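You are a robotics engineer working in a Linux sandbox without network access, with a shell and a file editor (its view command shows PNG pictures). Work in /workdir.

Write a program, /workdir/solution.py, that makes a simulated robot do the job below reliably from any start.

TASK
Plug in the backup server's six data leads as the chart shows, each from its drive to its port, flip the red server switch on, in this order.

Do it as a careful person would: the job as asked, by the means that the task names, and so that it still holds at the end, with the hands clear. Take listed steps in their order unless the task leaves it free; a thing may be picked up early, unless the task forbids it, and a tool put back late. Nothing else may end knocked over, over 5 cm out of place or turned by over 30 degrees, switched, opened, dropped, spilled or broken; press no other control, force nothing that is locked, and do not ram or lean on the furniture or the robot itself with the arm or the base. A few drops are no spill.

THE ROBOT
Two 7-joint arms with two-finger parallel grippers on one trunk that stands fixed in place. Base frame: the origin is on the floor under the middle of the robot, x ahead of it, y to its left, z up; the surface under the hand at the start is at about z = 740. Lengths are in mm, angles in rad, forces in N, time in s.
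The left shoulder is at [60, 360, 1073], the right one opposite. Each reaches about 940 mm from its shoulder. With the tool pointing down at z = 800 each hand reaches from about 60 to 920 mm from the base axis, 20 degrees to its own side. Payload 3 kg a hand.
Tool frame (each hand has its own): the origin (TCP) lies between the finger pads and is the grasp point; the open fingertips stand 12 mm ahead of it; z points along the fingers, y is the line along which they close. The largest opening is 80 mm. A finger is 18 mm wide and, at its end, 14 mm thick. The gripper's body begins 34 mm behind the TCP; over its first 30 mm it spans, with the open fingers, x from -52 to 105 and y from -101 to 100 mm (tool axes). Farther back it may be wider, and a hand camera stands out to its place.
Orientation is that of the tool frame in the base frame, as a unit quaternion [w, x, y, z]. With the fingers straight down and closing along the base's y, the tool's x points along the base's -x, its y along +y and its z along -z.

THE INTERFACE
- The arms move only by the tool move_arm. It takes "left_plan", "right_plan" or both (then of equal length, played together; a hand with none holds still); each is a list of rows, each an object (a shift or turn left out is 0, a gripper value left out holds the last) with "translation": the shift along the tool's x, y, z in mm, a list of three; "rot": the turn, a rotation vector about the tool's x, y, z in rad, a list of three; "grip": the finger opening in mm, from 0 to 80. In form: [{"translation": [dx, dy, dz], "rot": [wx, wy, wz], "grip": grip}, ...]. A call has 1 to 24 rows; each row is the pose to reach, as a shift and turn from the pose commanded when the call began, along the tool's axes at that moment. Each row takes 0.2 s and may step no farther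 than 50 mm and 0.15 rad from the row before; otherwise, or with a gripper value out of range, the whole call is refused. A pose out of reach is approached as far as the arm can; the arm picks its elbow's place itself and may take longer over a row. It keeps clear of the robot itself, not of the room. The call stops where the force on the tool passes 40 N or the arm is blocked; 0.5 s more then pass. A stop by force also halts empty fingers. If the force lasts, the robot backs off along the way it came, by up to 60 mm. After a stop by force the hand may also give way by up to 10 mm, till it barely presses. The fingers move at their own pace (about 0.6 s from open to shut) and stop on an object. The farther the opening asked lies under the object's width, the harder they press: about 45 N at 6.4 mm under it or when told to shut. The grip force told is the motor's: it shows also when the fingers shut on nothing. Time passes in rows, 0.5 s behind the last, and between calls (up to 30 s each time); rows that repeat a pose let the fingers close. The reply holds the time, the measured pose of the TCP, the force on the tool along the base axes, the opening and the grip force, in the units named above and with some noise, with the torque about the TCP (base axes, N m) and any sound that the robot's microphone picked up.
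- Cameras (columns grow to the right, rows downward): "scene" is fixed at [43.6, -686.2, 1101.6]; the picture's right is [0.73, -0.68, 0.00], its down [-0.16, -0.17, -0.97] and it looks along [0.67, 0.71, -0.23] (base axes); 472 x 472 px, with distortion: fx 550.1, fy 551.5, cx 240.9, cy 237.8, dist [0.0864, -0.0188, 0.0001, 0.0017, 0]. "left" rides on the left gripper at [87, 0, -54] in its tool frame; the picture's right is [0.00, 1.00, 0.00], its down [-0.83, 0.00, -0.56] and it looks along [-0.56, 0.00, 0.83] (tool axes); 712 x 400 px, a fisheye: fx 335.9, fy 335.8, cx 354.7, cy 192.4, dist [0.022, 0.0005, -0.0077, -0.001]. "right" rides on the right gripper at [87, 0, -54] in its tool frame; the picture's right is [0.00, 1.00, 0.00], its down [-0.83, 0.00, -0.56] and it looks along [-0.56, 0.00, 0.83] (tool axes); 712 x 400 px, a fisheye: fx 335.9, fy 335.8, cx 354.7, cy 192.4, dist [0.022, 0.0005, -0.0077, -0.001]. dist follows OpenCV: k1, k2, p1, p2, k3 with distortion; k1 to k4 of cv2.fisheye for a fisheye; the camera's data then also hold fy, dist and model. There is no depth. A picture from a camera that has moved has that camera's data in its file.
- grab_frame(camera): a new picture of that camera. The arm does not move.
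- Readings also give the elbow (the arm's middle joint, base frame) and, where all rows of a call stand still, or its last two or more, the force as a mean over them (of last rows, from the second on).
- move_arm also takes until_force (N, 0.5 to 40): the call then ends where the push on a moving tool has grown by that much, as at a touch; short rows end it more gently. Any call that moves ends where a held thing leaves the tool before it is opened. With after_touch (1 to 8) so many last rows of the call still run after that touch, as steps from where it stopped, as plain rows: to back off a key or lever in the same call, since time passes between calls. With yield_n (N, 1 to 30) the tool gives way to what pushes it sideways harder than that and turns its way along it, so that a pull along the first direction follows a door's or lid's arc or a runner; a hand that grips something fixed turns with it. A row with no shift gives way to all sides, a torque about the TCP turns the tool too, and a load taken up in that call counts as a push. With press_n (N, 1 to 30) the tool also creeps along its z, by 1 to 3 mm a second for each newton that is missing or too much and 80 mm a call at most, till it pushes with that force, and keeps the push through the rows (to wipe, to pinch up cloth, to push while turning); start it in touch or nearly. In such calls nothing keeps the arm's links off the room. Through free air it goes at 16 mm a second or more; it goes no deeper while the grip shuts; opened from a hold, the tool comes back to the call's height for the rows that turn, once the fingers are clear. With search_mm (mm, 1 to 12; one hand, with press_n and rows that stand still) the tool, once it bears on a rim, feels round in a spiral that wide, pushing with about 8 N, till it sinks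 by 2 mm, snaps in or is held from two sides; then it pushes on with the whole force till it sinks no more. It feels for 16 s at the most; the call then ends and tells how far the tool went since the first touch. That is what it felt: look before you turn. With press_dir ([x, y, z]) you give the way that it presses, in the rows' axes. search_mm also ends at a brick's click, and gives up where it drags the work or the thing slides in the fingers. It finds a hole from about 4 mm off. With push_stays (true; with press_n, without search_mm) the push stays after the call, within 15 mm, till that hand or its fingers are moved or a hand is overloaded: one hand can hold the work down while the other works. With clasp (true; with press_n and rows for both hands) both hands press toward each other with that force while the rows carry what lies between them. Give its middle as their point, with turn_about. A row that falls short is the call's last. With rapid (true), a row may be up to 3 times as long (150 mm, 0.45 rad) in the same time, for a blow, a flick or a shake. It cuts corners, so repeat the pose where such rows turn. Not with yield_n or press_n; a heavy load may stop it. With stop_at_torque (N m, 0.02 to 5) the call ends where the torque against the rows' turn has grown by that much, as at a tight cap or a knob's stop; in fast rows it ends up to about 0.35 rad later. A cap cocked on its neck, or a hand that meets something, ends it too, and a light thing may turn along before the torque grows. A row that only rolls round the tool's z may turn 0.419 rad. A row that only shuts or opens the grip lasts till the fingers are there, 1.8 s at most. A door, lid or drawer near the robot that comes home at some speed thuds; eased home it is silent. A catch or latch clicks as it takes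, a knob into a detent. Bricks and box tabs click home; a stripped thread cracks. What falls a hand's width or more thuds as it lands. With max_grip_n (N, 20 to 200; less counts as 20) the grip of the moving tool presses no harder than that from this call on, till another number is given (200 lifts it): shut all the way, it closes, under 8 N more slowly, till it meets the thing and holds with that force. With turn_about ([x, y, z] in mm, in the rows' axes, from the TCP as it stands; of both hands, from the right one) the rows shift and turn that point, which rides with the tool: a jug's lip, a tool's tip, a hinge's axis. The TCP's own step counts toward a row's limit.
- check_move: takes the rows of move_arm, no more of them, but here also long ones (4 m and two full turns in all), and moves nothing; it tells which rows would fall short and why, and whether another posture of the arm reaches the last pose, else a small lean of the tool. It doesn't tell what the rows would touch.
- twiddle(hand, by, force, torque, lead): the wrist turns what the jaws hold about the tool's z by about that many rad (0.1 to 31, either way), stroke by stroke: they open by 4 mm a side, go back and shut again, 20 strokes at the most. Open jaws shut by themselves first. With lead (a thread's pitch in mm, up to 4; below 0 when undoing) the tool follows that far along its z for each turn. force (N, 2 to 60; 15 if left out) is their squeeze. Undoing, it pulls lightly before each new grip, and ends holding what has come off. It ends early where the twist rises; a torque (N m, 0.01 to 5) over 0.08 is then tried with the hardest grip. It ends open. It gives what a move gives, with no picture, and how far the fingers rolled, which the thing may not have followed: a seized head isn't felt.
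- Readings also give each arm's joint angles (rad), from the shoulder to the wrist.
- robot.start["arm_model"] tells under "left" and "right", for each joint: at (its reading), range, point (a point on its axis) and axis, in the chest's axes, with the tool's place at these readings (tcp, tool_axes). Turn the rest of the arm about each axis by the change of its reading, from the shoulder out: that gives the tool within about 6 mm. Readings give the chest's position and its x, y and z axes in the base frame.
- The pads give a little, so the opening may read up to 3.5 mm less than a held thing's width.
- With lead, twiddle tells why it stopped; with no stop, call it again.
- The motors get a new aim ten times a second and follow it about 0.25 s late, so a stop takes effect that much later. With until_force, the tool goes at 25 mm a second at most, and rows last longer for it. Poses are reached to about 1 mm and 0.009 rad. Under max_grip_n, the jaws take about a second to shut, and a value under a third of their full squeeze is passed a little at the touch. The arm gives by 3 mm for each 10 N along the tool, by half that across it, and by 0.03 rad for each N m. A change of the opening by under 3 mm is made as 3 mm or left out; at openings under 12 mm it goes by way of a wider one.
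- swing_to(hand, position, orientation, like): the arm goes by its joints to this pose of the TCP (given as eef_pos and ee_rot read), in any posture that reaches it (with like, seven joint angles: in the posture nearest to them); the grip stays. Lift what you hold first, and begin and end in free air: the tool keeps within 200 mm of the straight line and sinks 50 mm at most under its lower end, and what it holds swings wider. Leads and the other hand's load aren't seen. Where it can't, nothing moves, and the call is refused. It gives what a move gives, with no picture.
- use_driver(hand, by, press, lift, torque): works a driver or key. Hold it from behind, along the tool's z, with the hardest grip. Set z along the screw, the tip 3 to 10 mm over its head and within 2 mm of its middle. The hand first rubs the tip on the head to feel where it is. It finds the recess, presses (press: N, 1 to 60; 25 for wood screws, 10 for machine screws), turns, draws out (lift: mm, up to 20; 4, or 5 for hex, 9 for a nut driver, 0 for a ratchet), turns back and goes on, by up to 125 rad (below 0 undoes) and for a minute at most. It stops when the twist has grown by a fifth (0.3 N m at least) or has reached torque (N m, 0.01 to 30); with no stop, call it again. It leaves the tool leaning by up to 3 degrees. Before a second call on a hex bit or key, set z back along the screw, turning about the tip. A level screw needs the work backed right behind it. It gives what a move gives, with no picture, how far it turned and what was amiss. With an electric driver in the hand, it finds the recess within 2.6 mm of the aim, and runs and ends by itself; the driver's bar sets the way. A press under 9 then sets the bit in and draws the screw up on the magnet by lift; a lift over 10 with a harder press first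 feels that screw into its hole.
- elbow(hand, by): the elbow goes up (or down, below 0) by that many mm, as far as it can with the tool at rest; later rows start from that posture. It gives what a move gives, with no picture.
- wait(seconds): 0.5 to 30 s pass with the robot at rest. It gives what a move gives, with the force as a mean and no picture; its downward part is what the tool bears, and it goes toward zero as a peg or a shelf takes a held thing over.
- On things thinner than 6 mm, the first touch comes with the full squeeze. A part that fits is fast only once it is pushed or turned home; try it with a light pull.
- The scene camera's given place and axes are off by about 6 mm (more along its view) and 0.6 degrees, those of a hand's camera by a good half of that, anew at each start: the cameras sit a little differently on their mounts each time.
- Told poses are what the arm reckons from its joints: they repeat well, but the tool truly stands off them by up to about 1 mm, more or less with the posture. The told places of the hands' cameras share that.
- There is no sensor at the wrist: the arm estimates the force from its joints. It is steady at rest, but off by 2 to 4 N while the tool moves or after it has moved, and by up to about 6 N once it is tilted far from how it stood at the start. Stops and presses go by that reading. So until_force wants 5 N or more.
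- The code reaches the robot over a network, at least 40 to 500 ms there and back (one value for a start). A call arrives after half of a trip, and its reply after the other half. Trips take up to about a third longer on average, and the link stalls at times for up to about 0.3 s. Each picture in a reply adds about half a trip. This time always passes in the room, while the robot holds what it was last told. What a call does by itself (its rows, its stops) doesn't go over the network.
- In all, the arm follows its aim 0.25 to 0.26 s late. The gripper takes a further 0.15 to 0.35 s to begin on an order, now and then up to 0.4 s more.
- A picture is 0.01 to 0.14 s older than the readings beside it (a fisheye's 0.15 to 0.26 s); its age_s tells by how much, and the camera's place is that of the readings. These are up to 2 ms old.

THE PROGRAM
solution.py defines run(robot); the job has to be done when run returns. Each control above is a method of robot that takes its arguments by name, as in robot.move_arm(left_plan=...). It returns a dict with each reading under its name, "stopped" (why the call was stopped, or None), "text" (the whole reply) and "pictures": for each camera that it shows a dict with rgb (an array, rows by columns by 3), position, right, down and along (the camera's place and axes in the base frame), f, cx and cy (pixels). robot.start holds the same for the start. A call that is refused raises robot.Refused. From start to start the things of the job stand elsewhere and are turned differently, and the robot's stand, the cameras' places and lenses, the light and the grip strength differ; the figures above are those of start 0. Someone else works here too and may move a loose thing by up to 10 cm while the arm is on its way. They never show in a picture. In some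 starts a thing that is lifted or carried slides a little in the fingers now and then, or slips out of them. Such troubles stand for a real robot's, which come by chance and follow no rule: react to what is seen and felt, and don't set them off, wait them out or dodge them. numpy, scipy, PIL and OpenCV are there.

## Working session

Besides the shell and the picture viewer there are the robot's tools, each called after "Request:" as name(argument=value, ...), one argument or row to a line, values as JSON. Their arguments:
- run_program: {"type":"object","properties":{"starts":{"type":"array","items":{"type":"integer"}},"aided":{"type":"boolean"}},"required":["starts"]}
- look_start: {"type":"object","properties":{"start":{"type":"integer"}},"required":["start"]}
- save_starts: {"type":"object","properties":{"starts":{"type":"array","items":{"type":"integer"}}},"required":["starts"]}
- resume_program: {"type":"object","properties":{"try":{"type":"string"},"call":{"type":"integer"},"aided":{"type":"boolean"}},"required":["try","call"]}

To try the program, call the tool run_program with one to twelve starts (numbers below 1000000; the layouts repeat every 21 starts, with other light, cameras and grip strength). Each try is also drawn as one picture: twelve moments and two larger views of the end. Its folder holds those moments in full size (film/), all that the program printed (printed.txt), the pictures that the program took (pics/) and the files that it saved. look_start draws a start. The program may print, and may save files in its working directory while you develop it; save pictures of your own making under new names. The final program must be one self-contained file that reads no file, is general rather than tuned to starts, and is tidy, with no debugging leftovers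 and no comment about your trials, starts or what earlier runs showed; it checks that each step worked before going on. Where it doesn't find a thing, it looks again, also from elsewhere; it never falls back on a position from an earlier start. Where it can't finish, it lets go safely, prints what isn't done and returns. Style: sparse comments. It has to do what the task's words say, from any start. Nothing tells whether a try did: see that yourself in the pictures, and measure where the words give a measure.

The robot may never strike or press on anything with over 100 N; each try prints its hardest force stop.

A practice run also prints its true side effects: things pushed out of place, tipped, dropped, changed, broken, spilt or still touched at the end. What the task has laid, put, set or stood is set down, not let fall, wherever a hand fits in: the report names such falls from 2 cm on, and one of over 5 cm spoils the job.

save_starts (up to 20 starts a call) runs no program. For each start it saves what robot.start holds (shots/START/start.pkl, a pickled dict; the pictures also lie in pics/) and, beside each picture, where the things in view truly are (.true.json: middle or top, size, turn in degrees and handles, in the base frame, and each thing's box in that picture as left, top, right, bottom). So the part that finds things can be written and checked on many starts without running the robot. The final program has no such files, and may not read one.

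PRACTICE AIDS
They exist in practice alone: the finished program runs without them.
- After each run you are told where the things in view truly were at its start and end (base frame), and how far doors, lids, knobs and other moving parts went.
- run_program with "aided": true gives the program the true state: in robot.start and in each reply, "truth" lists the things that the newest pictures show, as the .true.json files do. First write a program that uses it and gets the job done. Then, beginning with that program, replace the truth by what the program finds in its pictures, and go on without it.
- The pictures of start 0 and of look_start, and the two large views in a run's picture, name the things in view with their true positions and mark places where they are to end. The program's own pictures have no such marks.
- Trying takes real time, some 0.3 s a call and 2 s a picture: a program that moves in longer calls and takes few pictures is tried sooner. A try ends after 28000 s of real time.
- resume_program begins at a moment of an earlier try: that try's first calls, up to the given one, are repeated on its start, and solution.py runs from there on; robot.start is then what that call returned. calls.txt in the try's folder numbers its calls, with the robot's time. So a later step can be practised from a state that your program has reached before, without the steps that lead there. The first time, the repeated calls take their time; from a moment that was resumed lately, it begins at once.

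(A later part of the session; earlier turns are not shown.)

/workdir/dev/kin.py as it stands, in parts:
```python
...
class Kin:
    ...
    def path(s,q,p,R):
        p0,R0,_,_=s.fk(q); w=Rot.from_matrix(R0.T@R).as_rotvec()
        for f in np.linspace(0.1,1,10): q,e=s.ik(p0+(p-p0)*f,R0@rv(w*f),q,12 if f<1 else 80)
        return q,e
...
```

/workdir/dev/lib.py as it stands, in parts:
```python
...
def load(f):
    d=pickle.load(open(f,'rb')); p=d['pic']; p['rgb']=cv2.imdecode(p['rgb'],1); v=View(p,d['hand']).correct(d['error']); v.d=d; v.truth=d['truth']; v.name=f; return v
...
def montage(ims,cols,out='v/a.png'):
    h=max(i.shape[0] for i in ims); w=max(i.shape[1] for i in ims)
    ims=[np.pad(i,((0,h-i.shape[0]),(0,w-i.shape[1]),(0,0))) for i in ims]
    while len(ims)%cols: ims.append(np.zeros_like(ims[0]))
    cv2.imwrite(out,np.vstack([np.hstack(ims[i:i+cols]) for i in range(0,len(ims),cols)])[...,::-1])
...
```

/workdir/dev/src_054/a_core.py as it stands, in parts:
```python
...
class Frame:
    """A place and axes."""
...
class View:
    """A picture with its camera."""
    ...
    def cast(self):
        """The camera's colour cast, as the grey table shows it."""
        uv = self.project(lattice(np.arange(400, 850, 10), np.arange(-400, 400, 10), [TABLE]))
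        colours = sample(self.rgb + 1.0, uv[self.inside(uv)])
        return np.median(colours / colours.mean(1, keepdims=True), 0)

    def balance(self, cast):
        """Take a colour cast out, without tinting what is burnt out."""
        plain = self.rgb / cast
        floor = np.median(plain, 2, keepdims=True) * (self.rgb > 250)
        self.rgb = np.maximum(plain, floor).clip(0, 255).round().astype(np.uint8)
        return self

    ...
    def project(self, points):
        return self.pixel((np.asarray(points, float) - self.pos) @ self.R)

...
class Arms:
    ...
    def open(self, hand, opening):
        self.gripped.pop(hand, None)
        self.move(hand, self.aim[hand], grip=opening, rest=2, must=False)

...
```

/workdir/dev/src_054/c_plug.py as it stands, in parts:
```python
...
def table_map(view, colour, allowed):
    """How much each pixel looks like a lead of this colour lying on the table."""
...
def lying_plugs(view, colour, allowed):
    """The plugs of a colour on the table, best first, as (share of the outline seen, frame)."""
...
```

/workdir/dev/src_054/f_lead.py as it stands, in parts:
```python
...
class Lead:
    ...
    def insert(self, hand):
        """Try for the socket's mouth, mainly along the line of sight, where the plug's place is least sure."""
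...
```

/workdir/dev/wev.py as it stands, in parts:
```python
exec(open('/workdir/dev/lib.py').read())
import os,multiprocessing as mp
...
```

```bash
cd /workdir; cmp solution.py dev/solution_054.py && echo same; ls runs/054_start218; ls runs/054_start218/film; ls runs/054_start218/pics | tail -20; tail -14 runs/054_start218/calls.txt | cut -c1-260; cat runs/054_start218/printed.txt
```

```text
same
calls.txt
film
film.png
pics
printed.txt
solution.py
00_0s.png
01_51s.png
02_90s.png
03_147s.png
04_212s.png
05_333s.png
06_456s.png
07_669s.png
08_788s.png
09_977s.png
10_1146s.png
11_1400s.png
719_right.json
719_right.png
729_left.json
729_left.png
732_left.json
732_left.png
743_left.json
743_left.png
745_left.json
745_left.png
747_left.json
747_left.png
750_right.json
750_right.png
752_right.json
752_right.png
754_right.json
754_right.png
760_right.json
760_right.png
678 1370.1 s swing_to
679 1373.4 s move_arm
680 1373.8 s grab_frame
681 1376.5 s move_arm
682 1377.0 s grab_frame
683 1379.4 s move_arm
684 1379.8 s grab_frame
685 1382.5 s swing_to
686 1388.3 s move_arm
687 1391.2 s move_arm
688 1393.7 s move_arm
689 1396.1 s move_arm
690 1396.5 s grab_frame
691 1399.8 s swing_to
All six leads are plugged in, and the server is on.
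```

View /workdir/runs/054_start218/film.png

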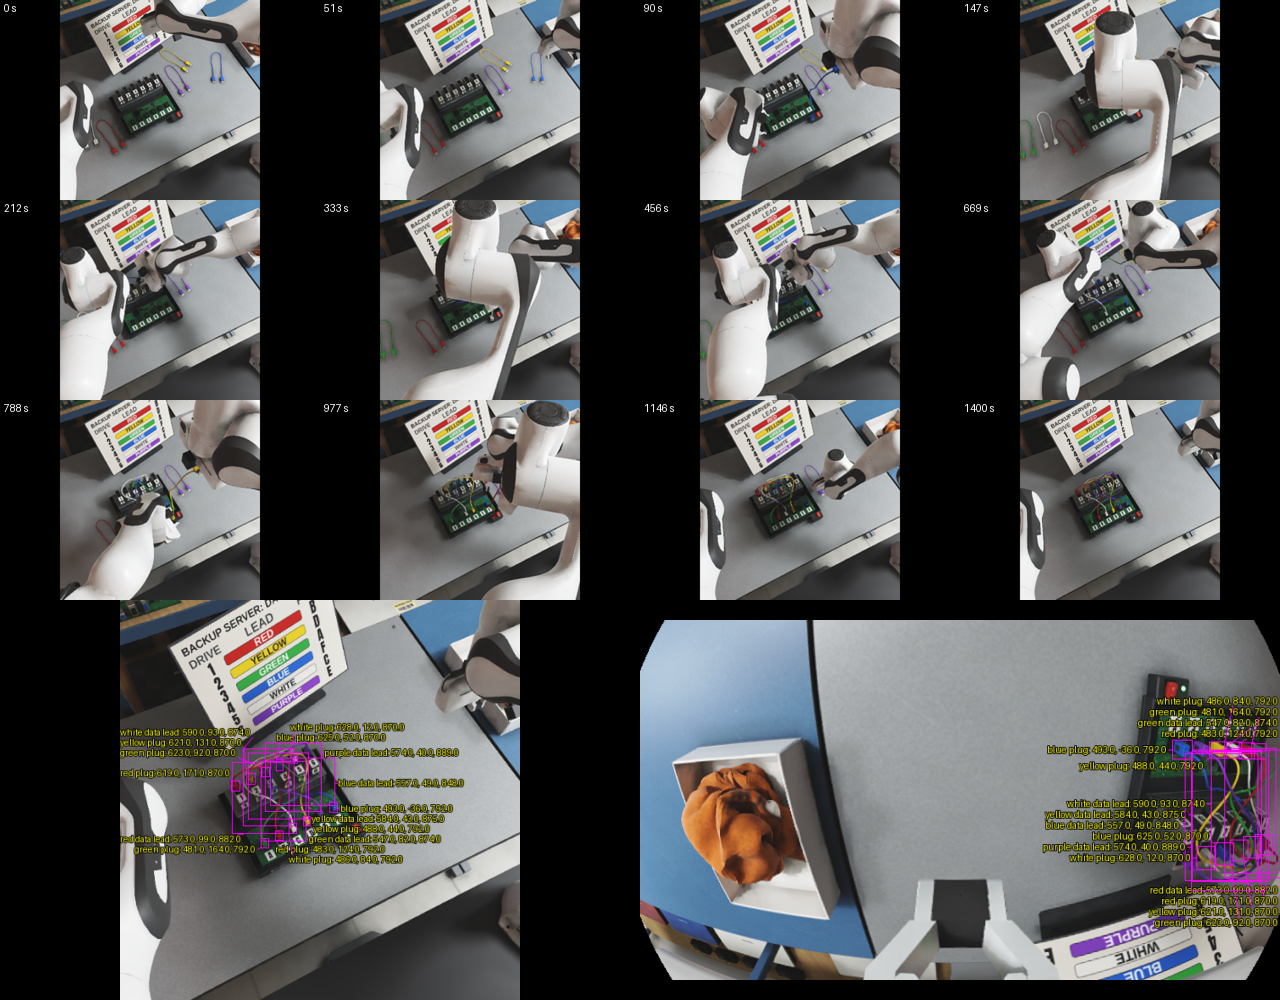

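```bash
cd /workdir; cat > dev/endpics.py <<'E'
import glob,sys,cv2,numpy as np
runs=sorted(glob.glob(f'/workdir/runs/{sys.argv[1]}_*'),key=lambda r:int(r.split('start')[1]))
def tile(f,label,box):
    im=cv2.imread(f)[::-1,::-1]; x0,y0,x1,y1=box; im=np.ascontiguousarray(im[y0:y1,x0:x1])
    cv2.putText(im,label,(4,16),0,0.55,(0,255,255),2); return im
for part in range(0,len(runs),6):
    ims=[]
    for r in runs[part:part+6]:
        fs=sorted(glob.glob(r+'/pics/*_right.png'),key=lambda f:int(f.split('/')[-1].split('_')[0]))
        s=r.split('start')[1]
        ims.append(np.hstack([tile(fs[-4],s+' before',(110,40,630,360)),tile(fs[-1],s+' after',(130,40,570,360))]))
    while len(ims)%2: ims.append(np.zeros_like(ims[0]))
    cv2.imwrite(f'/workdir/v/end{part//6}.png',np.vstack([np.hstack(ims[i:i+2]) for i in range(0,len(ims),2)]))
E
python3 dev/endpics.py 054
```

```text
(no output)
```

View /workdir/v/end0.png

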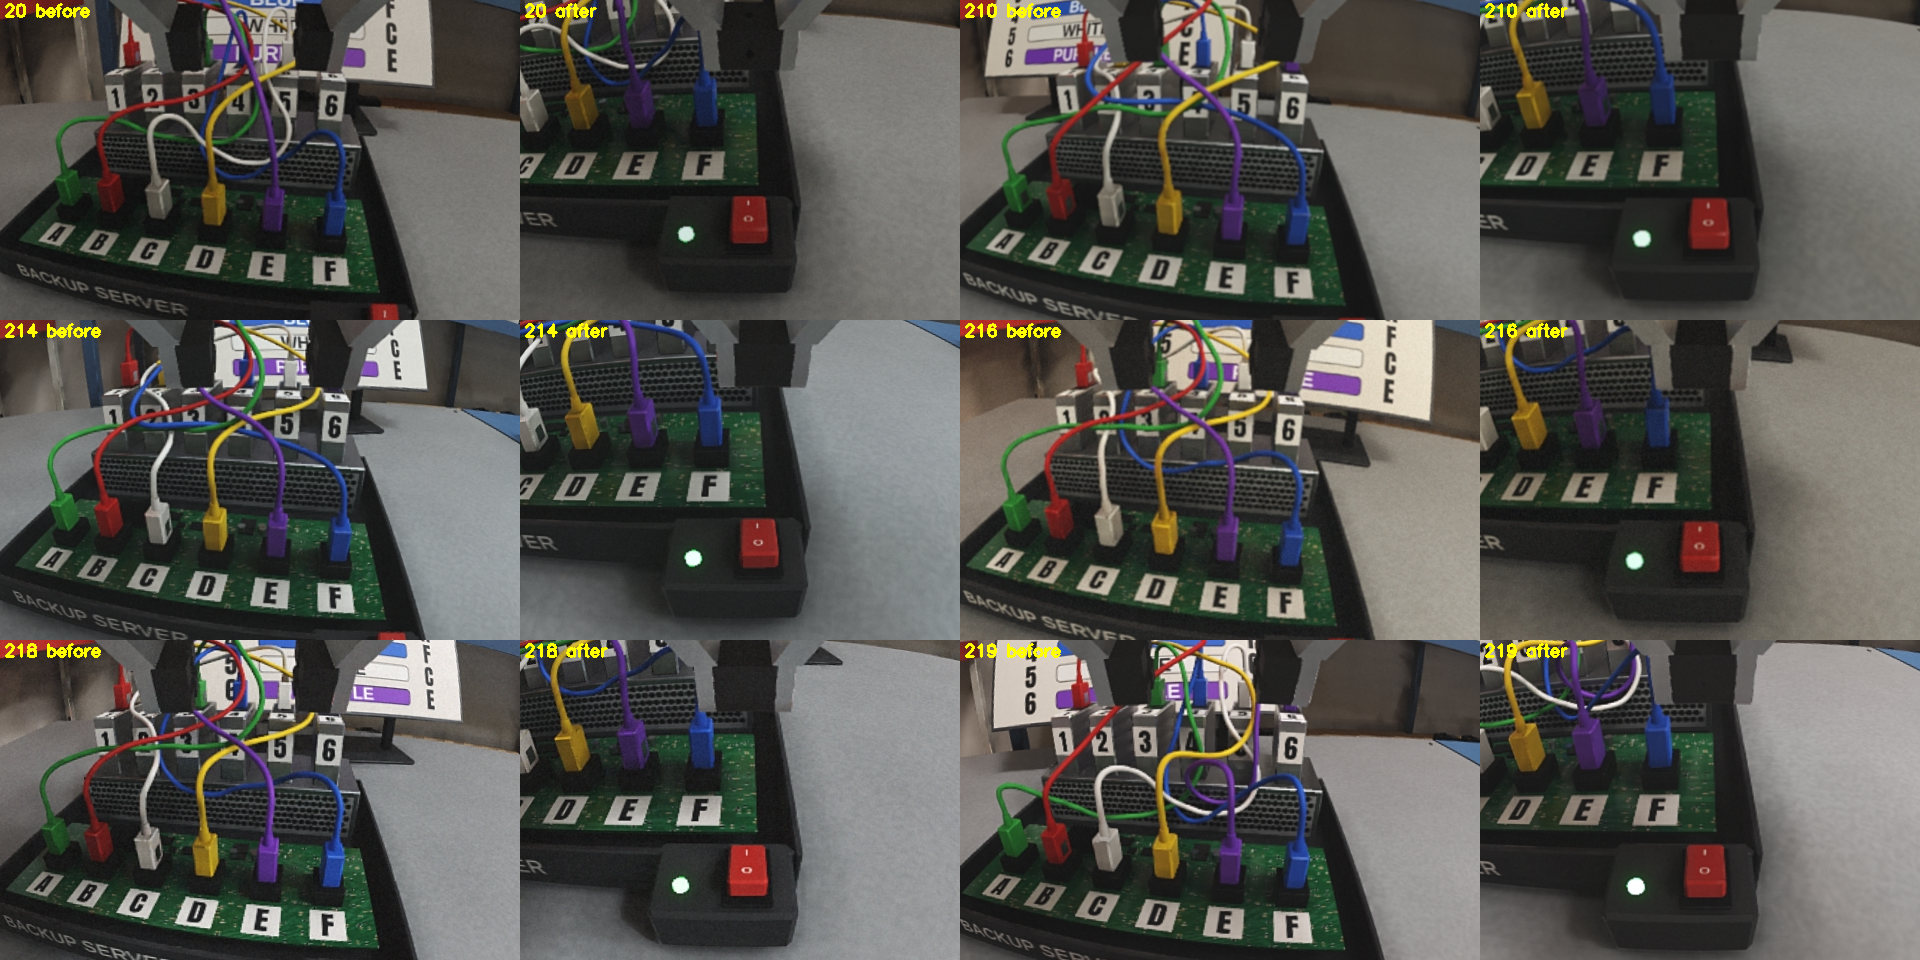

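View /workdir/v/end1.png

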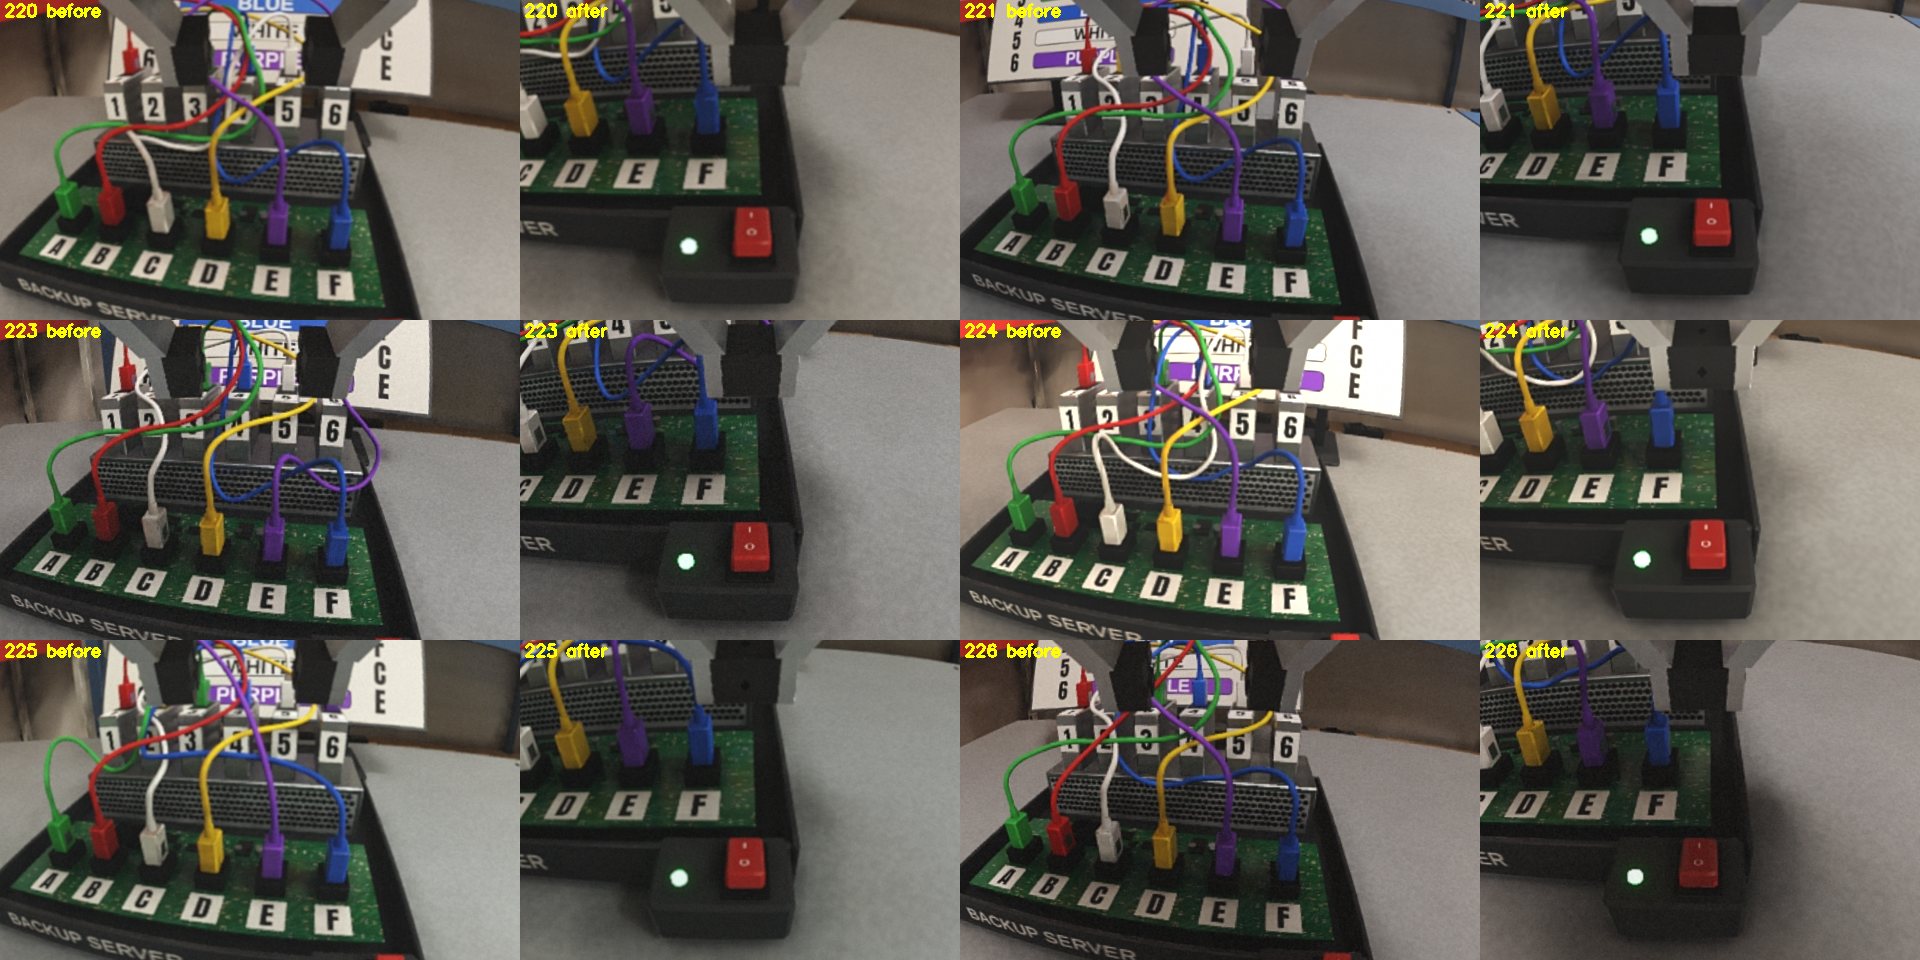

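```bash
cd /workdir; cat > dev/endpics2.py <<'E'
import glob,sys,cv2,numpy as np
runs=sorted(glob.glob(f'/workdir/runs/{sys.argv[1]}_*'),key=lambda r:int(r.split('start')[1]))
ims=[]
for r in runs:
    fs=sorted(glob.glob(r+'/pics/*_right.png'),key=lambda f:int(f.split('/')[-1].split('_')[0]))
    im=np.ascontiguousarray(cv2.imread(fs[-3])[::-1,::-1][60:400,190:510]); im=cv2.resize(im,None,fx=1.5,fy=1.5,interpolation=cv2.INTER_CUBIC)
    cv2.putText(im,r.split('start')[1],(4,20),0,0.7,(0,255,255),2); ims.append(im)
while len(ims)%4: ims.append(np.zeros_like(ims[0]))
cv2.imwrite('/workdir/v/a.png',np.vstack([np.hstack(ims[i:i+4]) for i in range(0,len(ims),4)]))
E
python3 dev/endpics2.py 054; cut -d' ' -f4- runs/054_start210/calls.txt | sort | uniq -c; grep -c . runs/054*/calls.txt
```

```text
     28 check_move
      1 elbow
    214 grab_frame
    408 move_arm
    171 swing_to
runs/054_start20/calls.txt:705
runs/054_start210/calls.txt:822
runs/054_start214/calls.txt:734
runs/054_start216/calls.txt:724
runs/054_start218/calls.txt:691
runs/054_start219/calls.txt:734
runs/054_start220/calls.txt:717
runs/054_start221/calls.txt:703
runs/054_start223/calls.txt:725
runs/054_start224/calls.txt:707
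runs/054_start225/calls.txt:816
runs/054_start226/calls.txt:735
```

View /workdir/v/a.png

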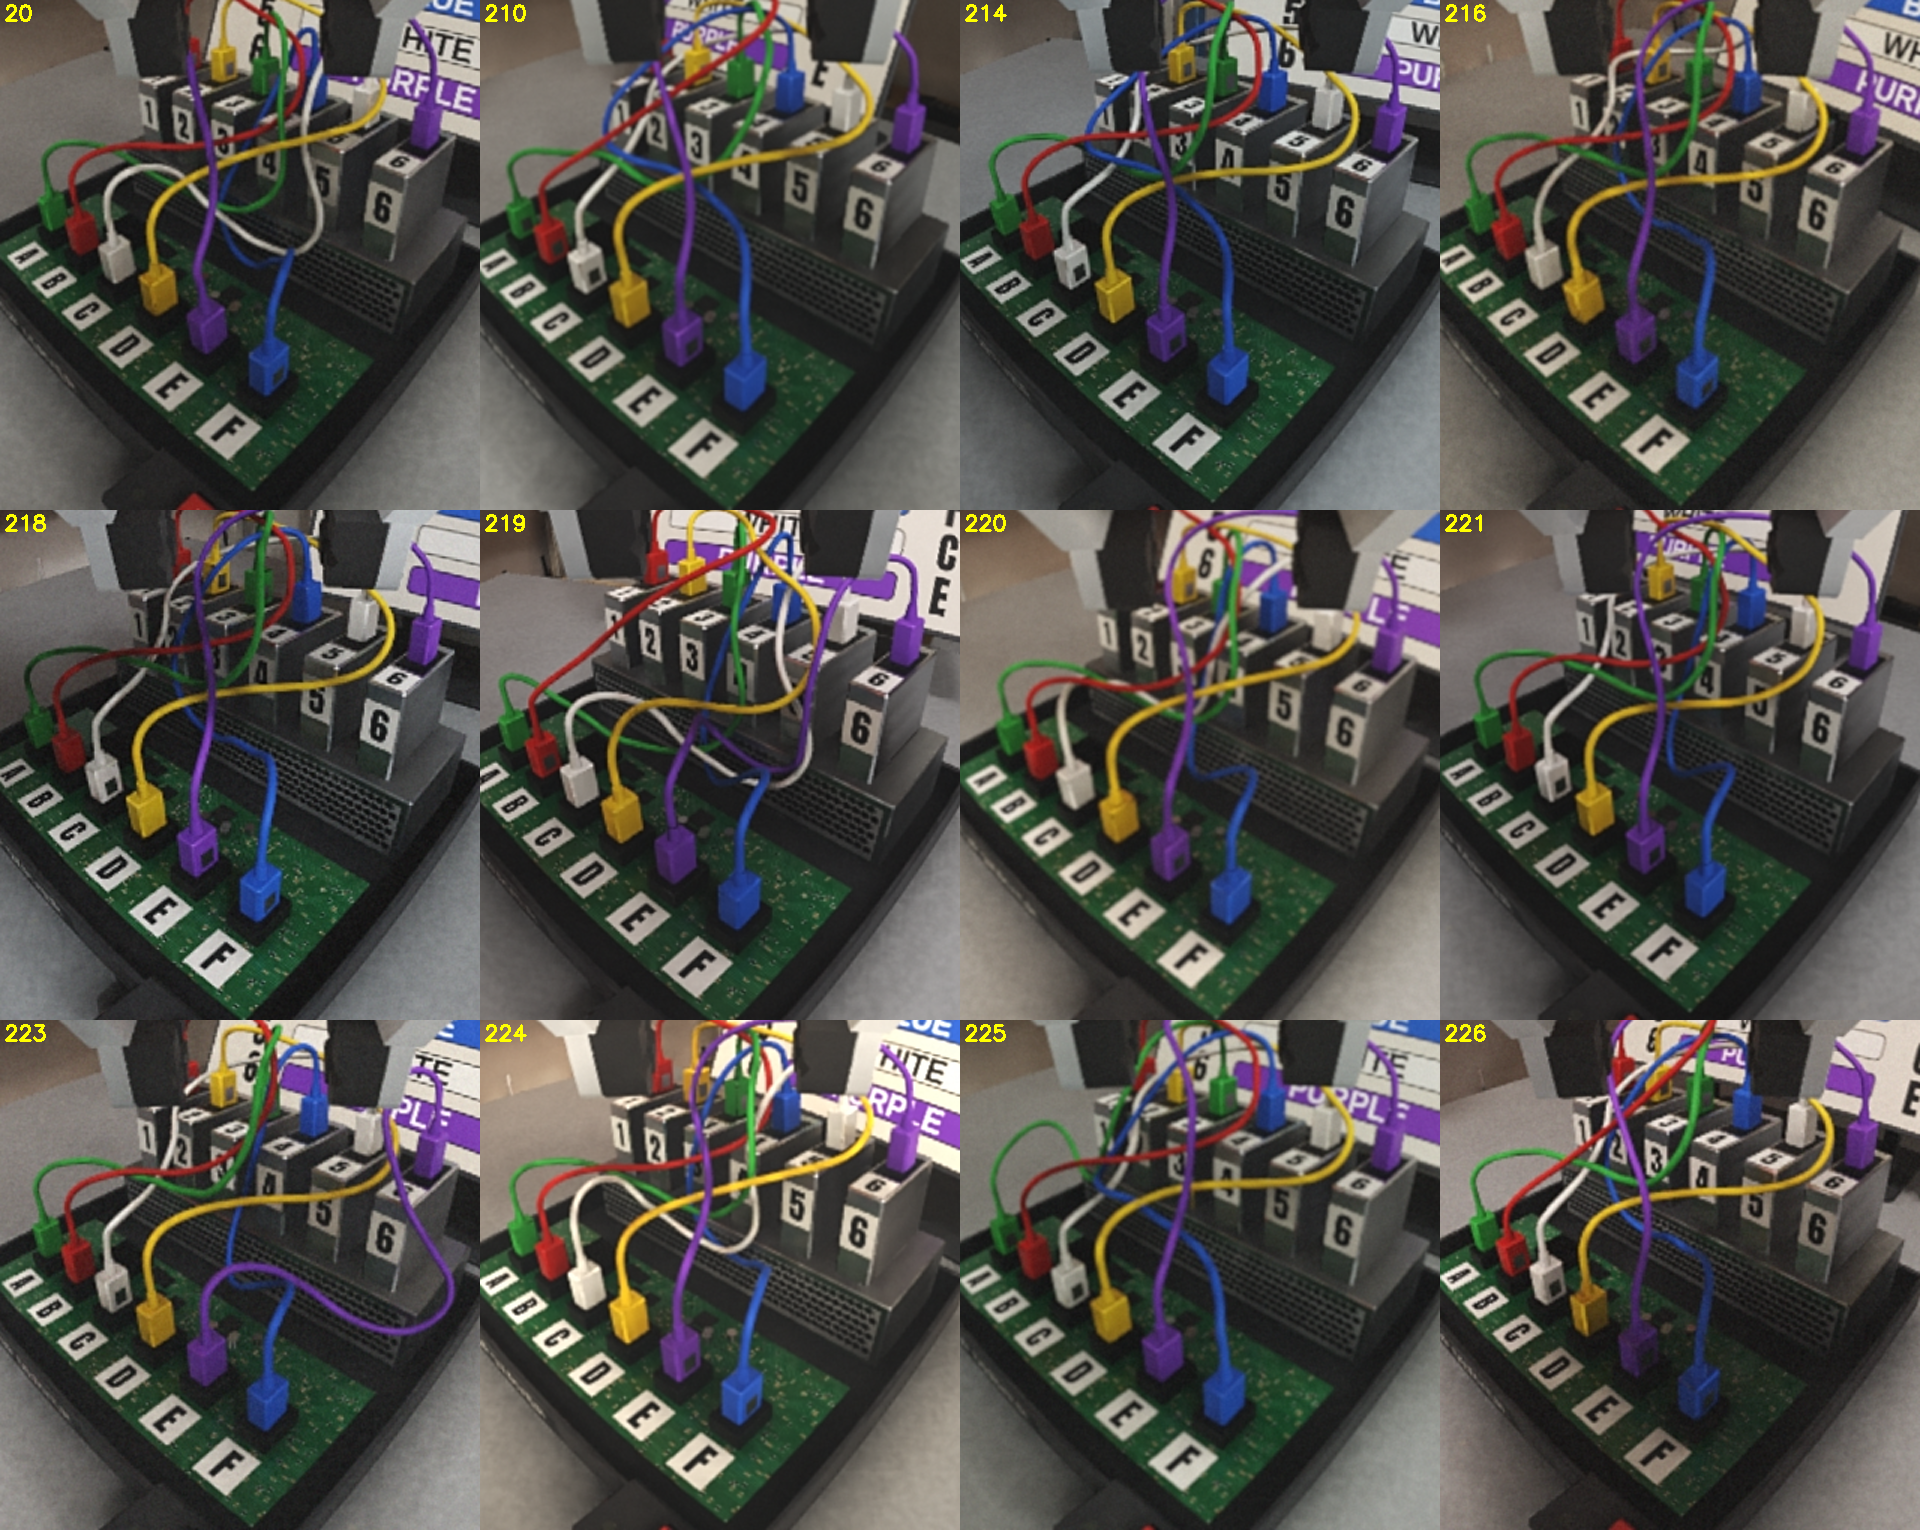

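```bash
cd /workdir; cat runs/054_start210/pics/$(ls runs/054_start210/pics | grep json | sed -n 30p); echo; cat > dev/timeline.py <<'E'
import glob,sys,json,re,numpy as np
def shots(r):
    out=[]
    for f in sorted(glob.glob(r+'/pics/*.json'),key=lambda f:int(f.split('/')[-1].split('_')[0])):
        if 'scene' in f or 'true' in f: continue
        d=json.load(open(f)); p=np.array(d['position']); a=np.array(d['along']); r_=np.array(d['right']); dn=np.array(d['down'])
        z=0.83*a-0.56*dn; x=-0.56*a-0.83*dn; tcp=p-87*x+54*z; lean=np.degrees(np.arccos(np.clip(-z[2],-1,1)))
        if abs(tcp[2]-1070)<4 and abs(tcp[0]-470)<4: k='P'      # parked
        elif lean<32 and 815<tcp[2]<890: k='H'                  # close over a lying plug
        elif abs(p[2]-985)<3: k='o'                             # hanging view
        elif 38<lean<60 and 900<tcp[2]<990 and tcp[0]<470: k='c'
        elif 38<lean<60 and tcp[2]<915: k='i'
        else: k='.'
        out.append((k,f,tcp))
    return out
if __name__=='__main__':
    for r in sorted(glob.glob(f'/workdir/runs/{sys.argv[1]}_*'),key=lambda r:int(r.split('start')[1])):
        s=''.join(k for k,_,_ in shots(r)); s=s.replace('ooo','O'); s=re.sub(r'(?<!P)PP',' PP',s)
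        print(r.split('start')[1],'picks',len(re.findall(r'PP\.*H',s)),s)
E
python3 dev/timeline.py 054; python3 dev/timeline.py 053
```

```text
{"position": [560.8, -109.6, 985.5], "right": [-0.5588, -0.8293, -0.0009], "down": [-0.1873, 0.1252, 0.9743], "along": [-0.8079, 0.5447, -0.2253], "f": 335.9, "cx": 354.7, "cy": 192.4, "fy": 335.8, "dist": [0.022, 0.0005, -0.0077, -0.001], "model": "fisheye", "age_s": 0.247}
20 picks 6 .... PP.......... PPHOOcccOO.....i.i PPHOOcccOOOccc..i.ii PPHOOcccOccc..i.i PPHOOcccOccc..i.i PPHOOcccOccc..i.i PPHHOcccccOOcccOOccc..i.i......H
210 picks 7 .... PP.......... PPHOOcccOO.....i.i PPHOOcccOOOccc..i.i PPHHHH PP......HOOcccOO...OO.....i.i PPHOOcccOOcccOOccc..i.i PPHOOOcccOO.....i.i PPHOOccccOO.....i.i......H
214 picks 6 .... PP.......... PPHOOccccOO.....i.i PPHOOOcccOOOOccc..i.ii PPHOOcccOO.....i.i PPHOcccOOccc..i.i PPHOOcccOO.....i.i PP......HOOccccOO.....i.i......H
216 picks 6 .... PP.......... PPHOOcccOO.....i.i PPHOOOcccOOOOO.....i.i PPHOOcccOO.....i.i PPHOOcccOOccc..i.i PPHOOcccOO.....i.i PPHOOcccOO.....i.i......H
218 picks 6 .... PP.......... PPHOOcccOO.....i.i PPHOOOcccOOOccc..i.ii PPHOOcccOO.....i.i PPHOcccOOccc..i.i PPHOOcccOO.....i.i PPHOOccccOO.....i.i......H
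219 picks 6 .... PP.......... PPHOOcccOO.....i.i PPHOOcccOOOccc..i.i PPHOOcccOccc..i.i PPHOO...OOO.....iii.i PPHOOOcccOOOccc..i.i PPHOOcccOO.....i.i......H
220 picks 6 .... PP.......... PPHOOccccOO.....i.i PPHOOcccOOOccc..i.i PPHOOcccOO.....i.i PPHOOcccOOccc..i.i PPHOOcccOO.....i.i PPHOOcccOOccc..i.i......H
221 picks 6 .... PP.......... PPHOOOcccOO.....i.i PPHOOcccOOOccc..i.i PPHOOcccOO.....i.iiii PPHOcccOO.....i.i PPHOO...OO.....i.i PPHOOcccOO.....i.i......H
223 picks 6 .... PP.......... PPHOOcccOO.....i.i PPHOOcccOOOOccc..i.ii PPHOOcccOO...o.i.i PPHOOcccOOOccco.i.i PPHOOcccOO...o.i.i PPHOOcccOO.....i.i......H
224 picks 6 .... PP.......... PPHOOcccOO.....i.i PPHOOcccOOOcccc..i.i PPHOOcccOO...o.i.i PPHOcccOOccco.i.i PPHOOcccOO.....i.i PPHOOcOcccOO.....i.i......H
225 picks 6 .... PP.......... PPHOOOcccOO.....i.i PPHOOcccOOOccccc..i.i...OO...OO.....i.i PPHOOcccOO.....i.i PPHHOcccOOccc..i.i PPHOOcccOO.....i.i PPHOO...OO.....i.i......H
226 picks 6 .... PP.......... PPHOOcccOO.....i.i PP..HOOcccOOOccc..iii.i PPHOOcccOO.....i.i PPHOcccOOccc..i.i PPHOcccOOccc..i.i PPHOOcccOOcccOO.....i.i......H
71 picks 6 .... PP.......... PPHOOcccOO.....i.i PPHOOOcOcccOOOOccc..i.i PPHOOccccOO.....i.i PPHOcccOOccc..i.i PPHOOcccOO.....i.i PPHOOcccOO.....i.i......HH.H
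92 picks 6 .... PP.......... PPHOOccccOO.....i.i PPHOOOcccOOOOOccc..i.i PPHOOcccOO.....i.i PPHOcccOOcccOccc..i.i PPHOOcccOO.....i.i PPHOOccccOO.....i.i......H.H
121 picks 6 .... PP.......... PPHOOcOcccccOO.O...OO.....i.i PPHOOcccOOOccc..i.i PPHOOcccOO.....i.i PPHOOcccOOccc..i.i PPHHHHOcccOOccc..i.i PPHOOccccOOOccc..i.i......H.H
136 picks 6 .... PP.......... PPHOOOccccOO.....i.i PPHOOcccOOOOOccc..i.i PP......HOOcccOO.....i.i PPHOOOcccOOccc..i.i PPHOOcccOO.....i.i PPHOOcccOOcccOO.....i.i......H.H
142 picks 6 .... PP.......... PPHOOOcccOO.....i.i PPHOOcccOOOccc..i.i PPHOOcccOO.....i.i PPHOcccOOccc..i.i PPHOcccOOccc..i.i PPHOOcccOO.....i.i....o.H.H
163 picks 6 .... PP.......... PPHOOccccOO.....i.i PPHOOcccOOOccc..i.i PPHOOcccOO.....i.i PPHOOcccOOccc..i.i PPHOcccOOccc..i.i PPHOOcccOO.....i.i......H.H
```

```bash
cd /workdir; cat > /tmp/tv.py <<'E'
import sys,re,cv2,numpy as np
sys.path.insert(0,'/workdir/dev'); from timeline import shots
def tile(f,s=0.66):
    im=cv2.resize(np.ascontiguousarray(cv2.imread(f)[::-1,::-1]),None,fx=s,fy=s,interpolation=cv2.INTER_AREA); cv2.putText(im,f.split('start')[1].replace('/pics/',' ')[:-4],(4,16),0,0.5,(0,255,255),1); return im
def grid(fs,cols,out,s=0.66):
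    ims=[tile(f.replace('.json','.png'),s) for f in fs]
    while len(ims)%cols: ims.append(np.zeros_like(ims[0]))
    cv2.imwrite(out,np.vstack([np.hstack(ims[i:i+cols]) for i in range(0,len(ims),cols)]))
if __name__=='__main__':
    a=shots('/workdir/runs/054_start210'); s=''.join(k for k,_,_ in a); i=s.index('PPHHHH')
    b=shots('/workdir/runs/054_start225'); t=''.join(k for k,_,_ in b); j=t.index('i.i...ooo')
    fs=[a[k][1] for k in (i,i+2,i+3,i+4,i+5,i+6,i+12,i+14)]+[b[k][1] for k in range(j-1,j+7)]
    grid(fs,4,'/workdir/v/a.png')
    for k in list(range(i,i+15)): print(a[k][0],a[k][1][-14:],a[k][2].round())
    for k in list(range(j-2,j+8)): print(b[k][0],b[k][1][-14:],b[k][2].round())
    import glob
    fs=[]
    for r in sorted(glob.glob('/workdir/runs/054_*')):
        c=shots(r); u=''.join(k for k,_,_ in c); fs.append(c[u.rindex('PP')+1][1])
    grid(fs,4,'/workdir/v/b.png')
E
python3 /tmp/tv.py
```

```text
P /296_left.json [ 471.  384. 1069.]
P 297_right.json [ 470. -350. 1068.]
H /302_left.json [609. 415. 835.]
H /304_left.json [609. 415. 835.]
H /306_left.json [609. 414. 874.]
H /308_left.json [609. 415. 835.]
P /319_left.json [ 472.  384. 1069.]
P 320_right.json [ 470. -350. 1068.]
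. /323_left.json [376. 350. 981.]
. 327_right.json [ 376. -350.  981.]
. /332_left.json [396.  80. 982.]
. 336_right.json [396. -80. 981.]
. /340_left.json [656. 400. 982.]
. 344_right.json [ 656. -400.  981.]
H /351_left.json [565. 413. 835.]
. /281_left.json [ 674.   20. 1040.]
. 282_right.json [ 737. -184. 1014.]
i 284_right.json [ 737. -184.  905.]
. /293_left.json [ 525.  -95. 1020.]
i /296_left.json [595. -97. 830.]
. 316_right.json [ 530. -170.  912.]
. 318_right.json [ 561. -240.  960.]
. 320_right.json [ 620. -188. 1017.]
o /339_left.json [ 477.   53. 1005.]
o /342_left.json [ 451.   80. 1005.]
```

View /workdir/v/a.png

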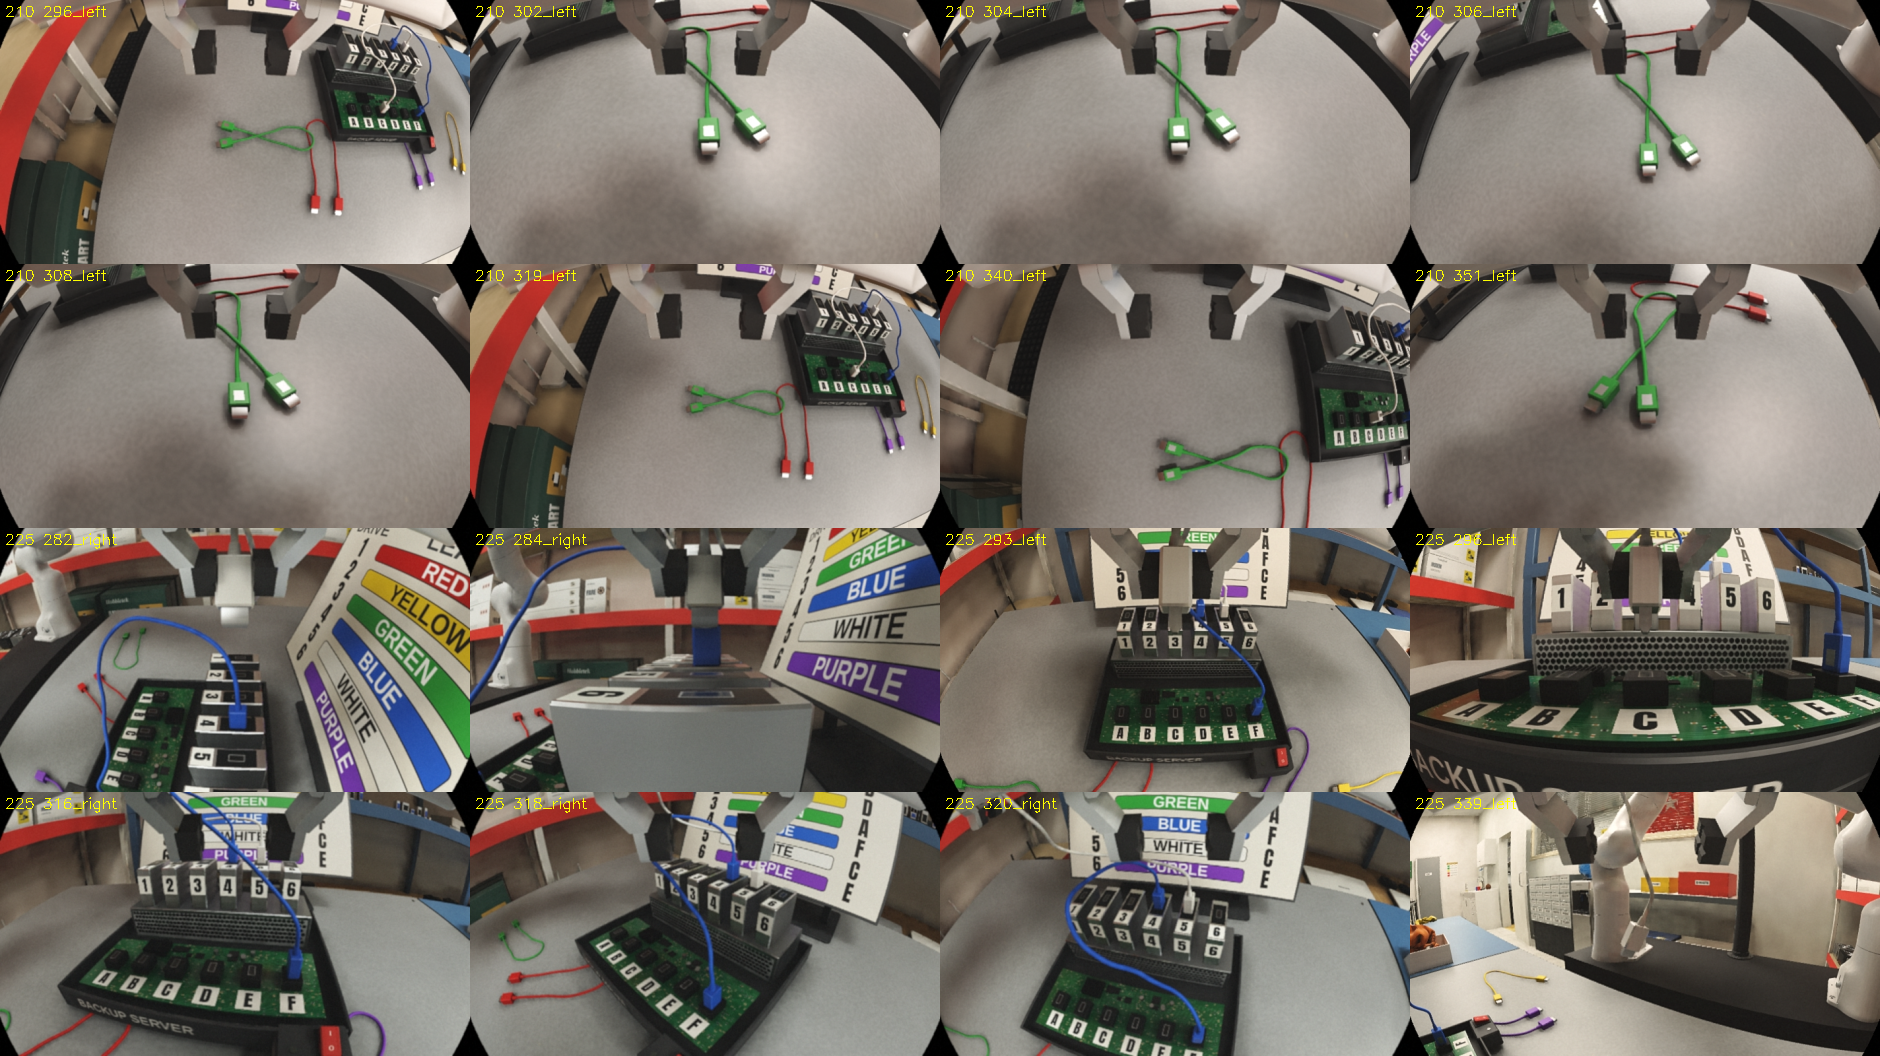

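View /workdir/v/b.png

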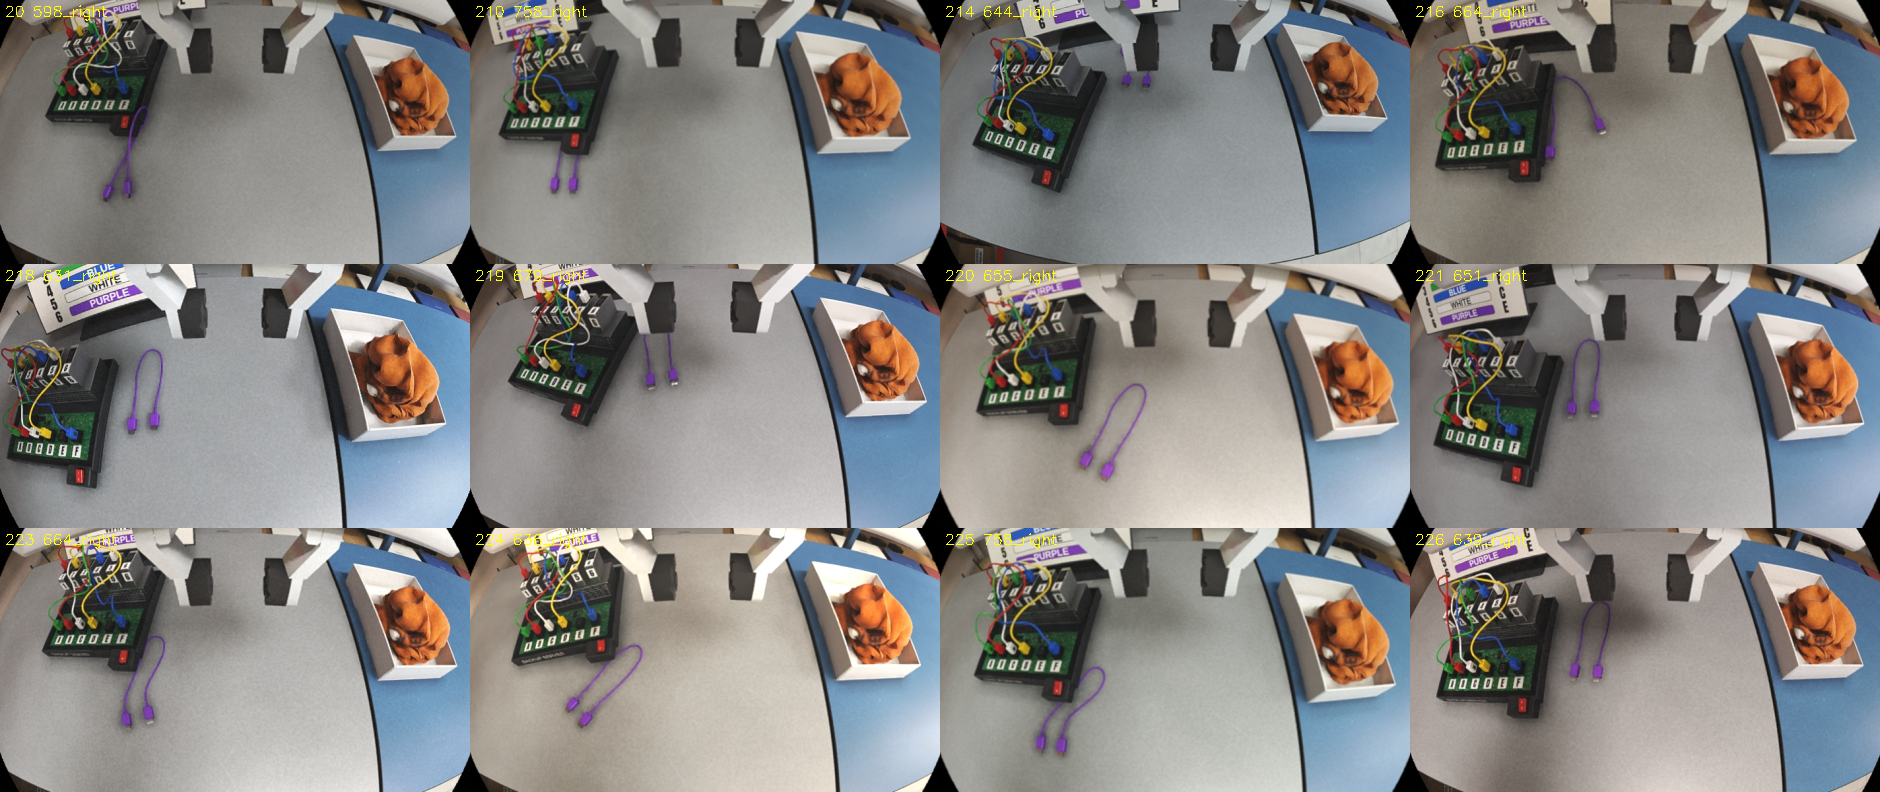

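```bash
cd /workdir; cat >> dev/lib.py <<'E'
import json
def pic(f):
    """a picture of an unaided try, balanced"""
    def one(f):
        d=json.load(open(f[:-4]+'.json')); d['rgb']=np.ascontiguousarray(cv2.imread(f)[...,::-1]); v=View(d,'left' if 'left' in f else 'right'); v.name=f; return v
    v=one(f); first=sorted(glob.glob(os.path.dirname(f)+f'/*_{v.hand}.png'))[0]
    return v.balance(one(first).cast())
E
cat > /tmp/lab.py <<'E'
exec(open('/workdir/dev/lib.py').read())
ims=[]
for n in (296,302,306,319,340,351):
    v=pic(f'runs/054_start210/pics/{n}_left.png')
    pl=lying_plugs(v,'green',lambda p:(p[...,1]>260)&(p[...,0]>300)&(p[...,0]<900)&(p[...,1]<600))
    print(n,[(round(float(s),2),p.origin[:2].round()) for s,p in pl])
    if n in (302,306,351):
        p=Frame(np.array([590.,420,746]),np.eye(3)); c=v.project(p.origin).astype(int)
        for src in (v.rgb,np.repeat((table_map(v,'green',None)*255).astype(np.uint8)[...,None],3,2)):
            ims.append(cv2.resize(np.ascontiguousarray(src[c[1]-70:c[1]+70,c[0]-100:c[0]+100][::-1,::-1]),None,fx=3,fy=3,interpolation=cv2.INTER_CUBIC))
montage(ims,2)
E
python3 /tmp/lab.py
```

```text
296 [(0.78, array([607., 400.])), (0.78, array([570., 402.])), (0.45, array([606., 385.])), (0.38, array([592., 342.])), (0.32, array([585., 359.]))]
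302 [(0.37, array([602., 405.])), (0.33, array([587., 376.])), (0.23, array([588., 345.]))]
306 [(0.42, array([602., 403.])), (0.3, array([588., 347.])), (0.28, array([585., 372.]))]
319 [(0.81, array([607., 400.])), (0.76, array([571., 402.])), (0.45, array([606., 385.])), (0.39, array([579., 340.])), (0.3, array([566., 386.]))]
340 [(0.77, array([573., 404.])), (0.75, array([608., 402.])), (0.4, array([591., 337.])), (0.32, array([574., 388.])), (0.27, array([584., 351.]))]
351 [(0.67, array([602., 402.])), (0.63, array([566., 404.])), (0.32, array([584., 340.])), (0.27, array([581., 365.])), (0.21, array([601., 378.]))]
```

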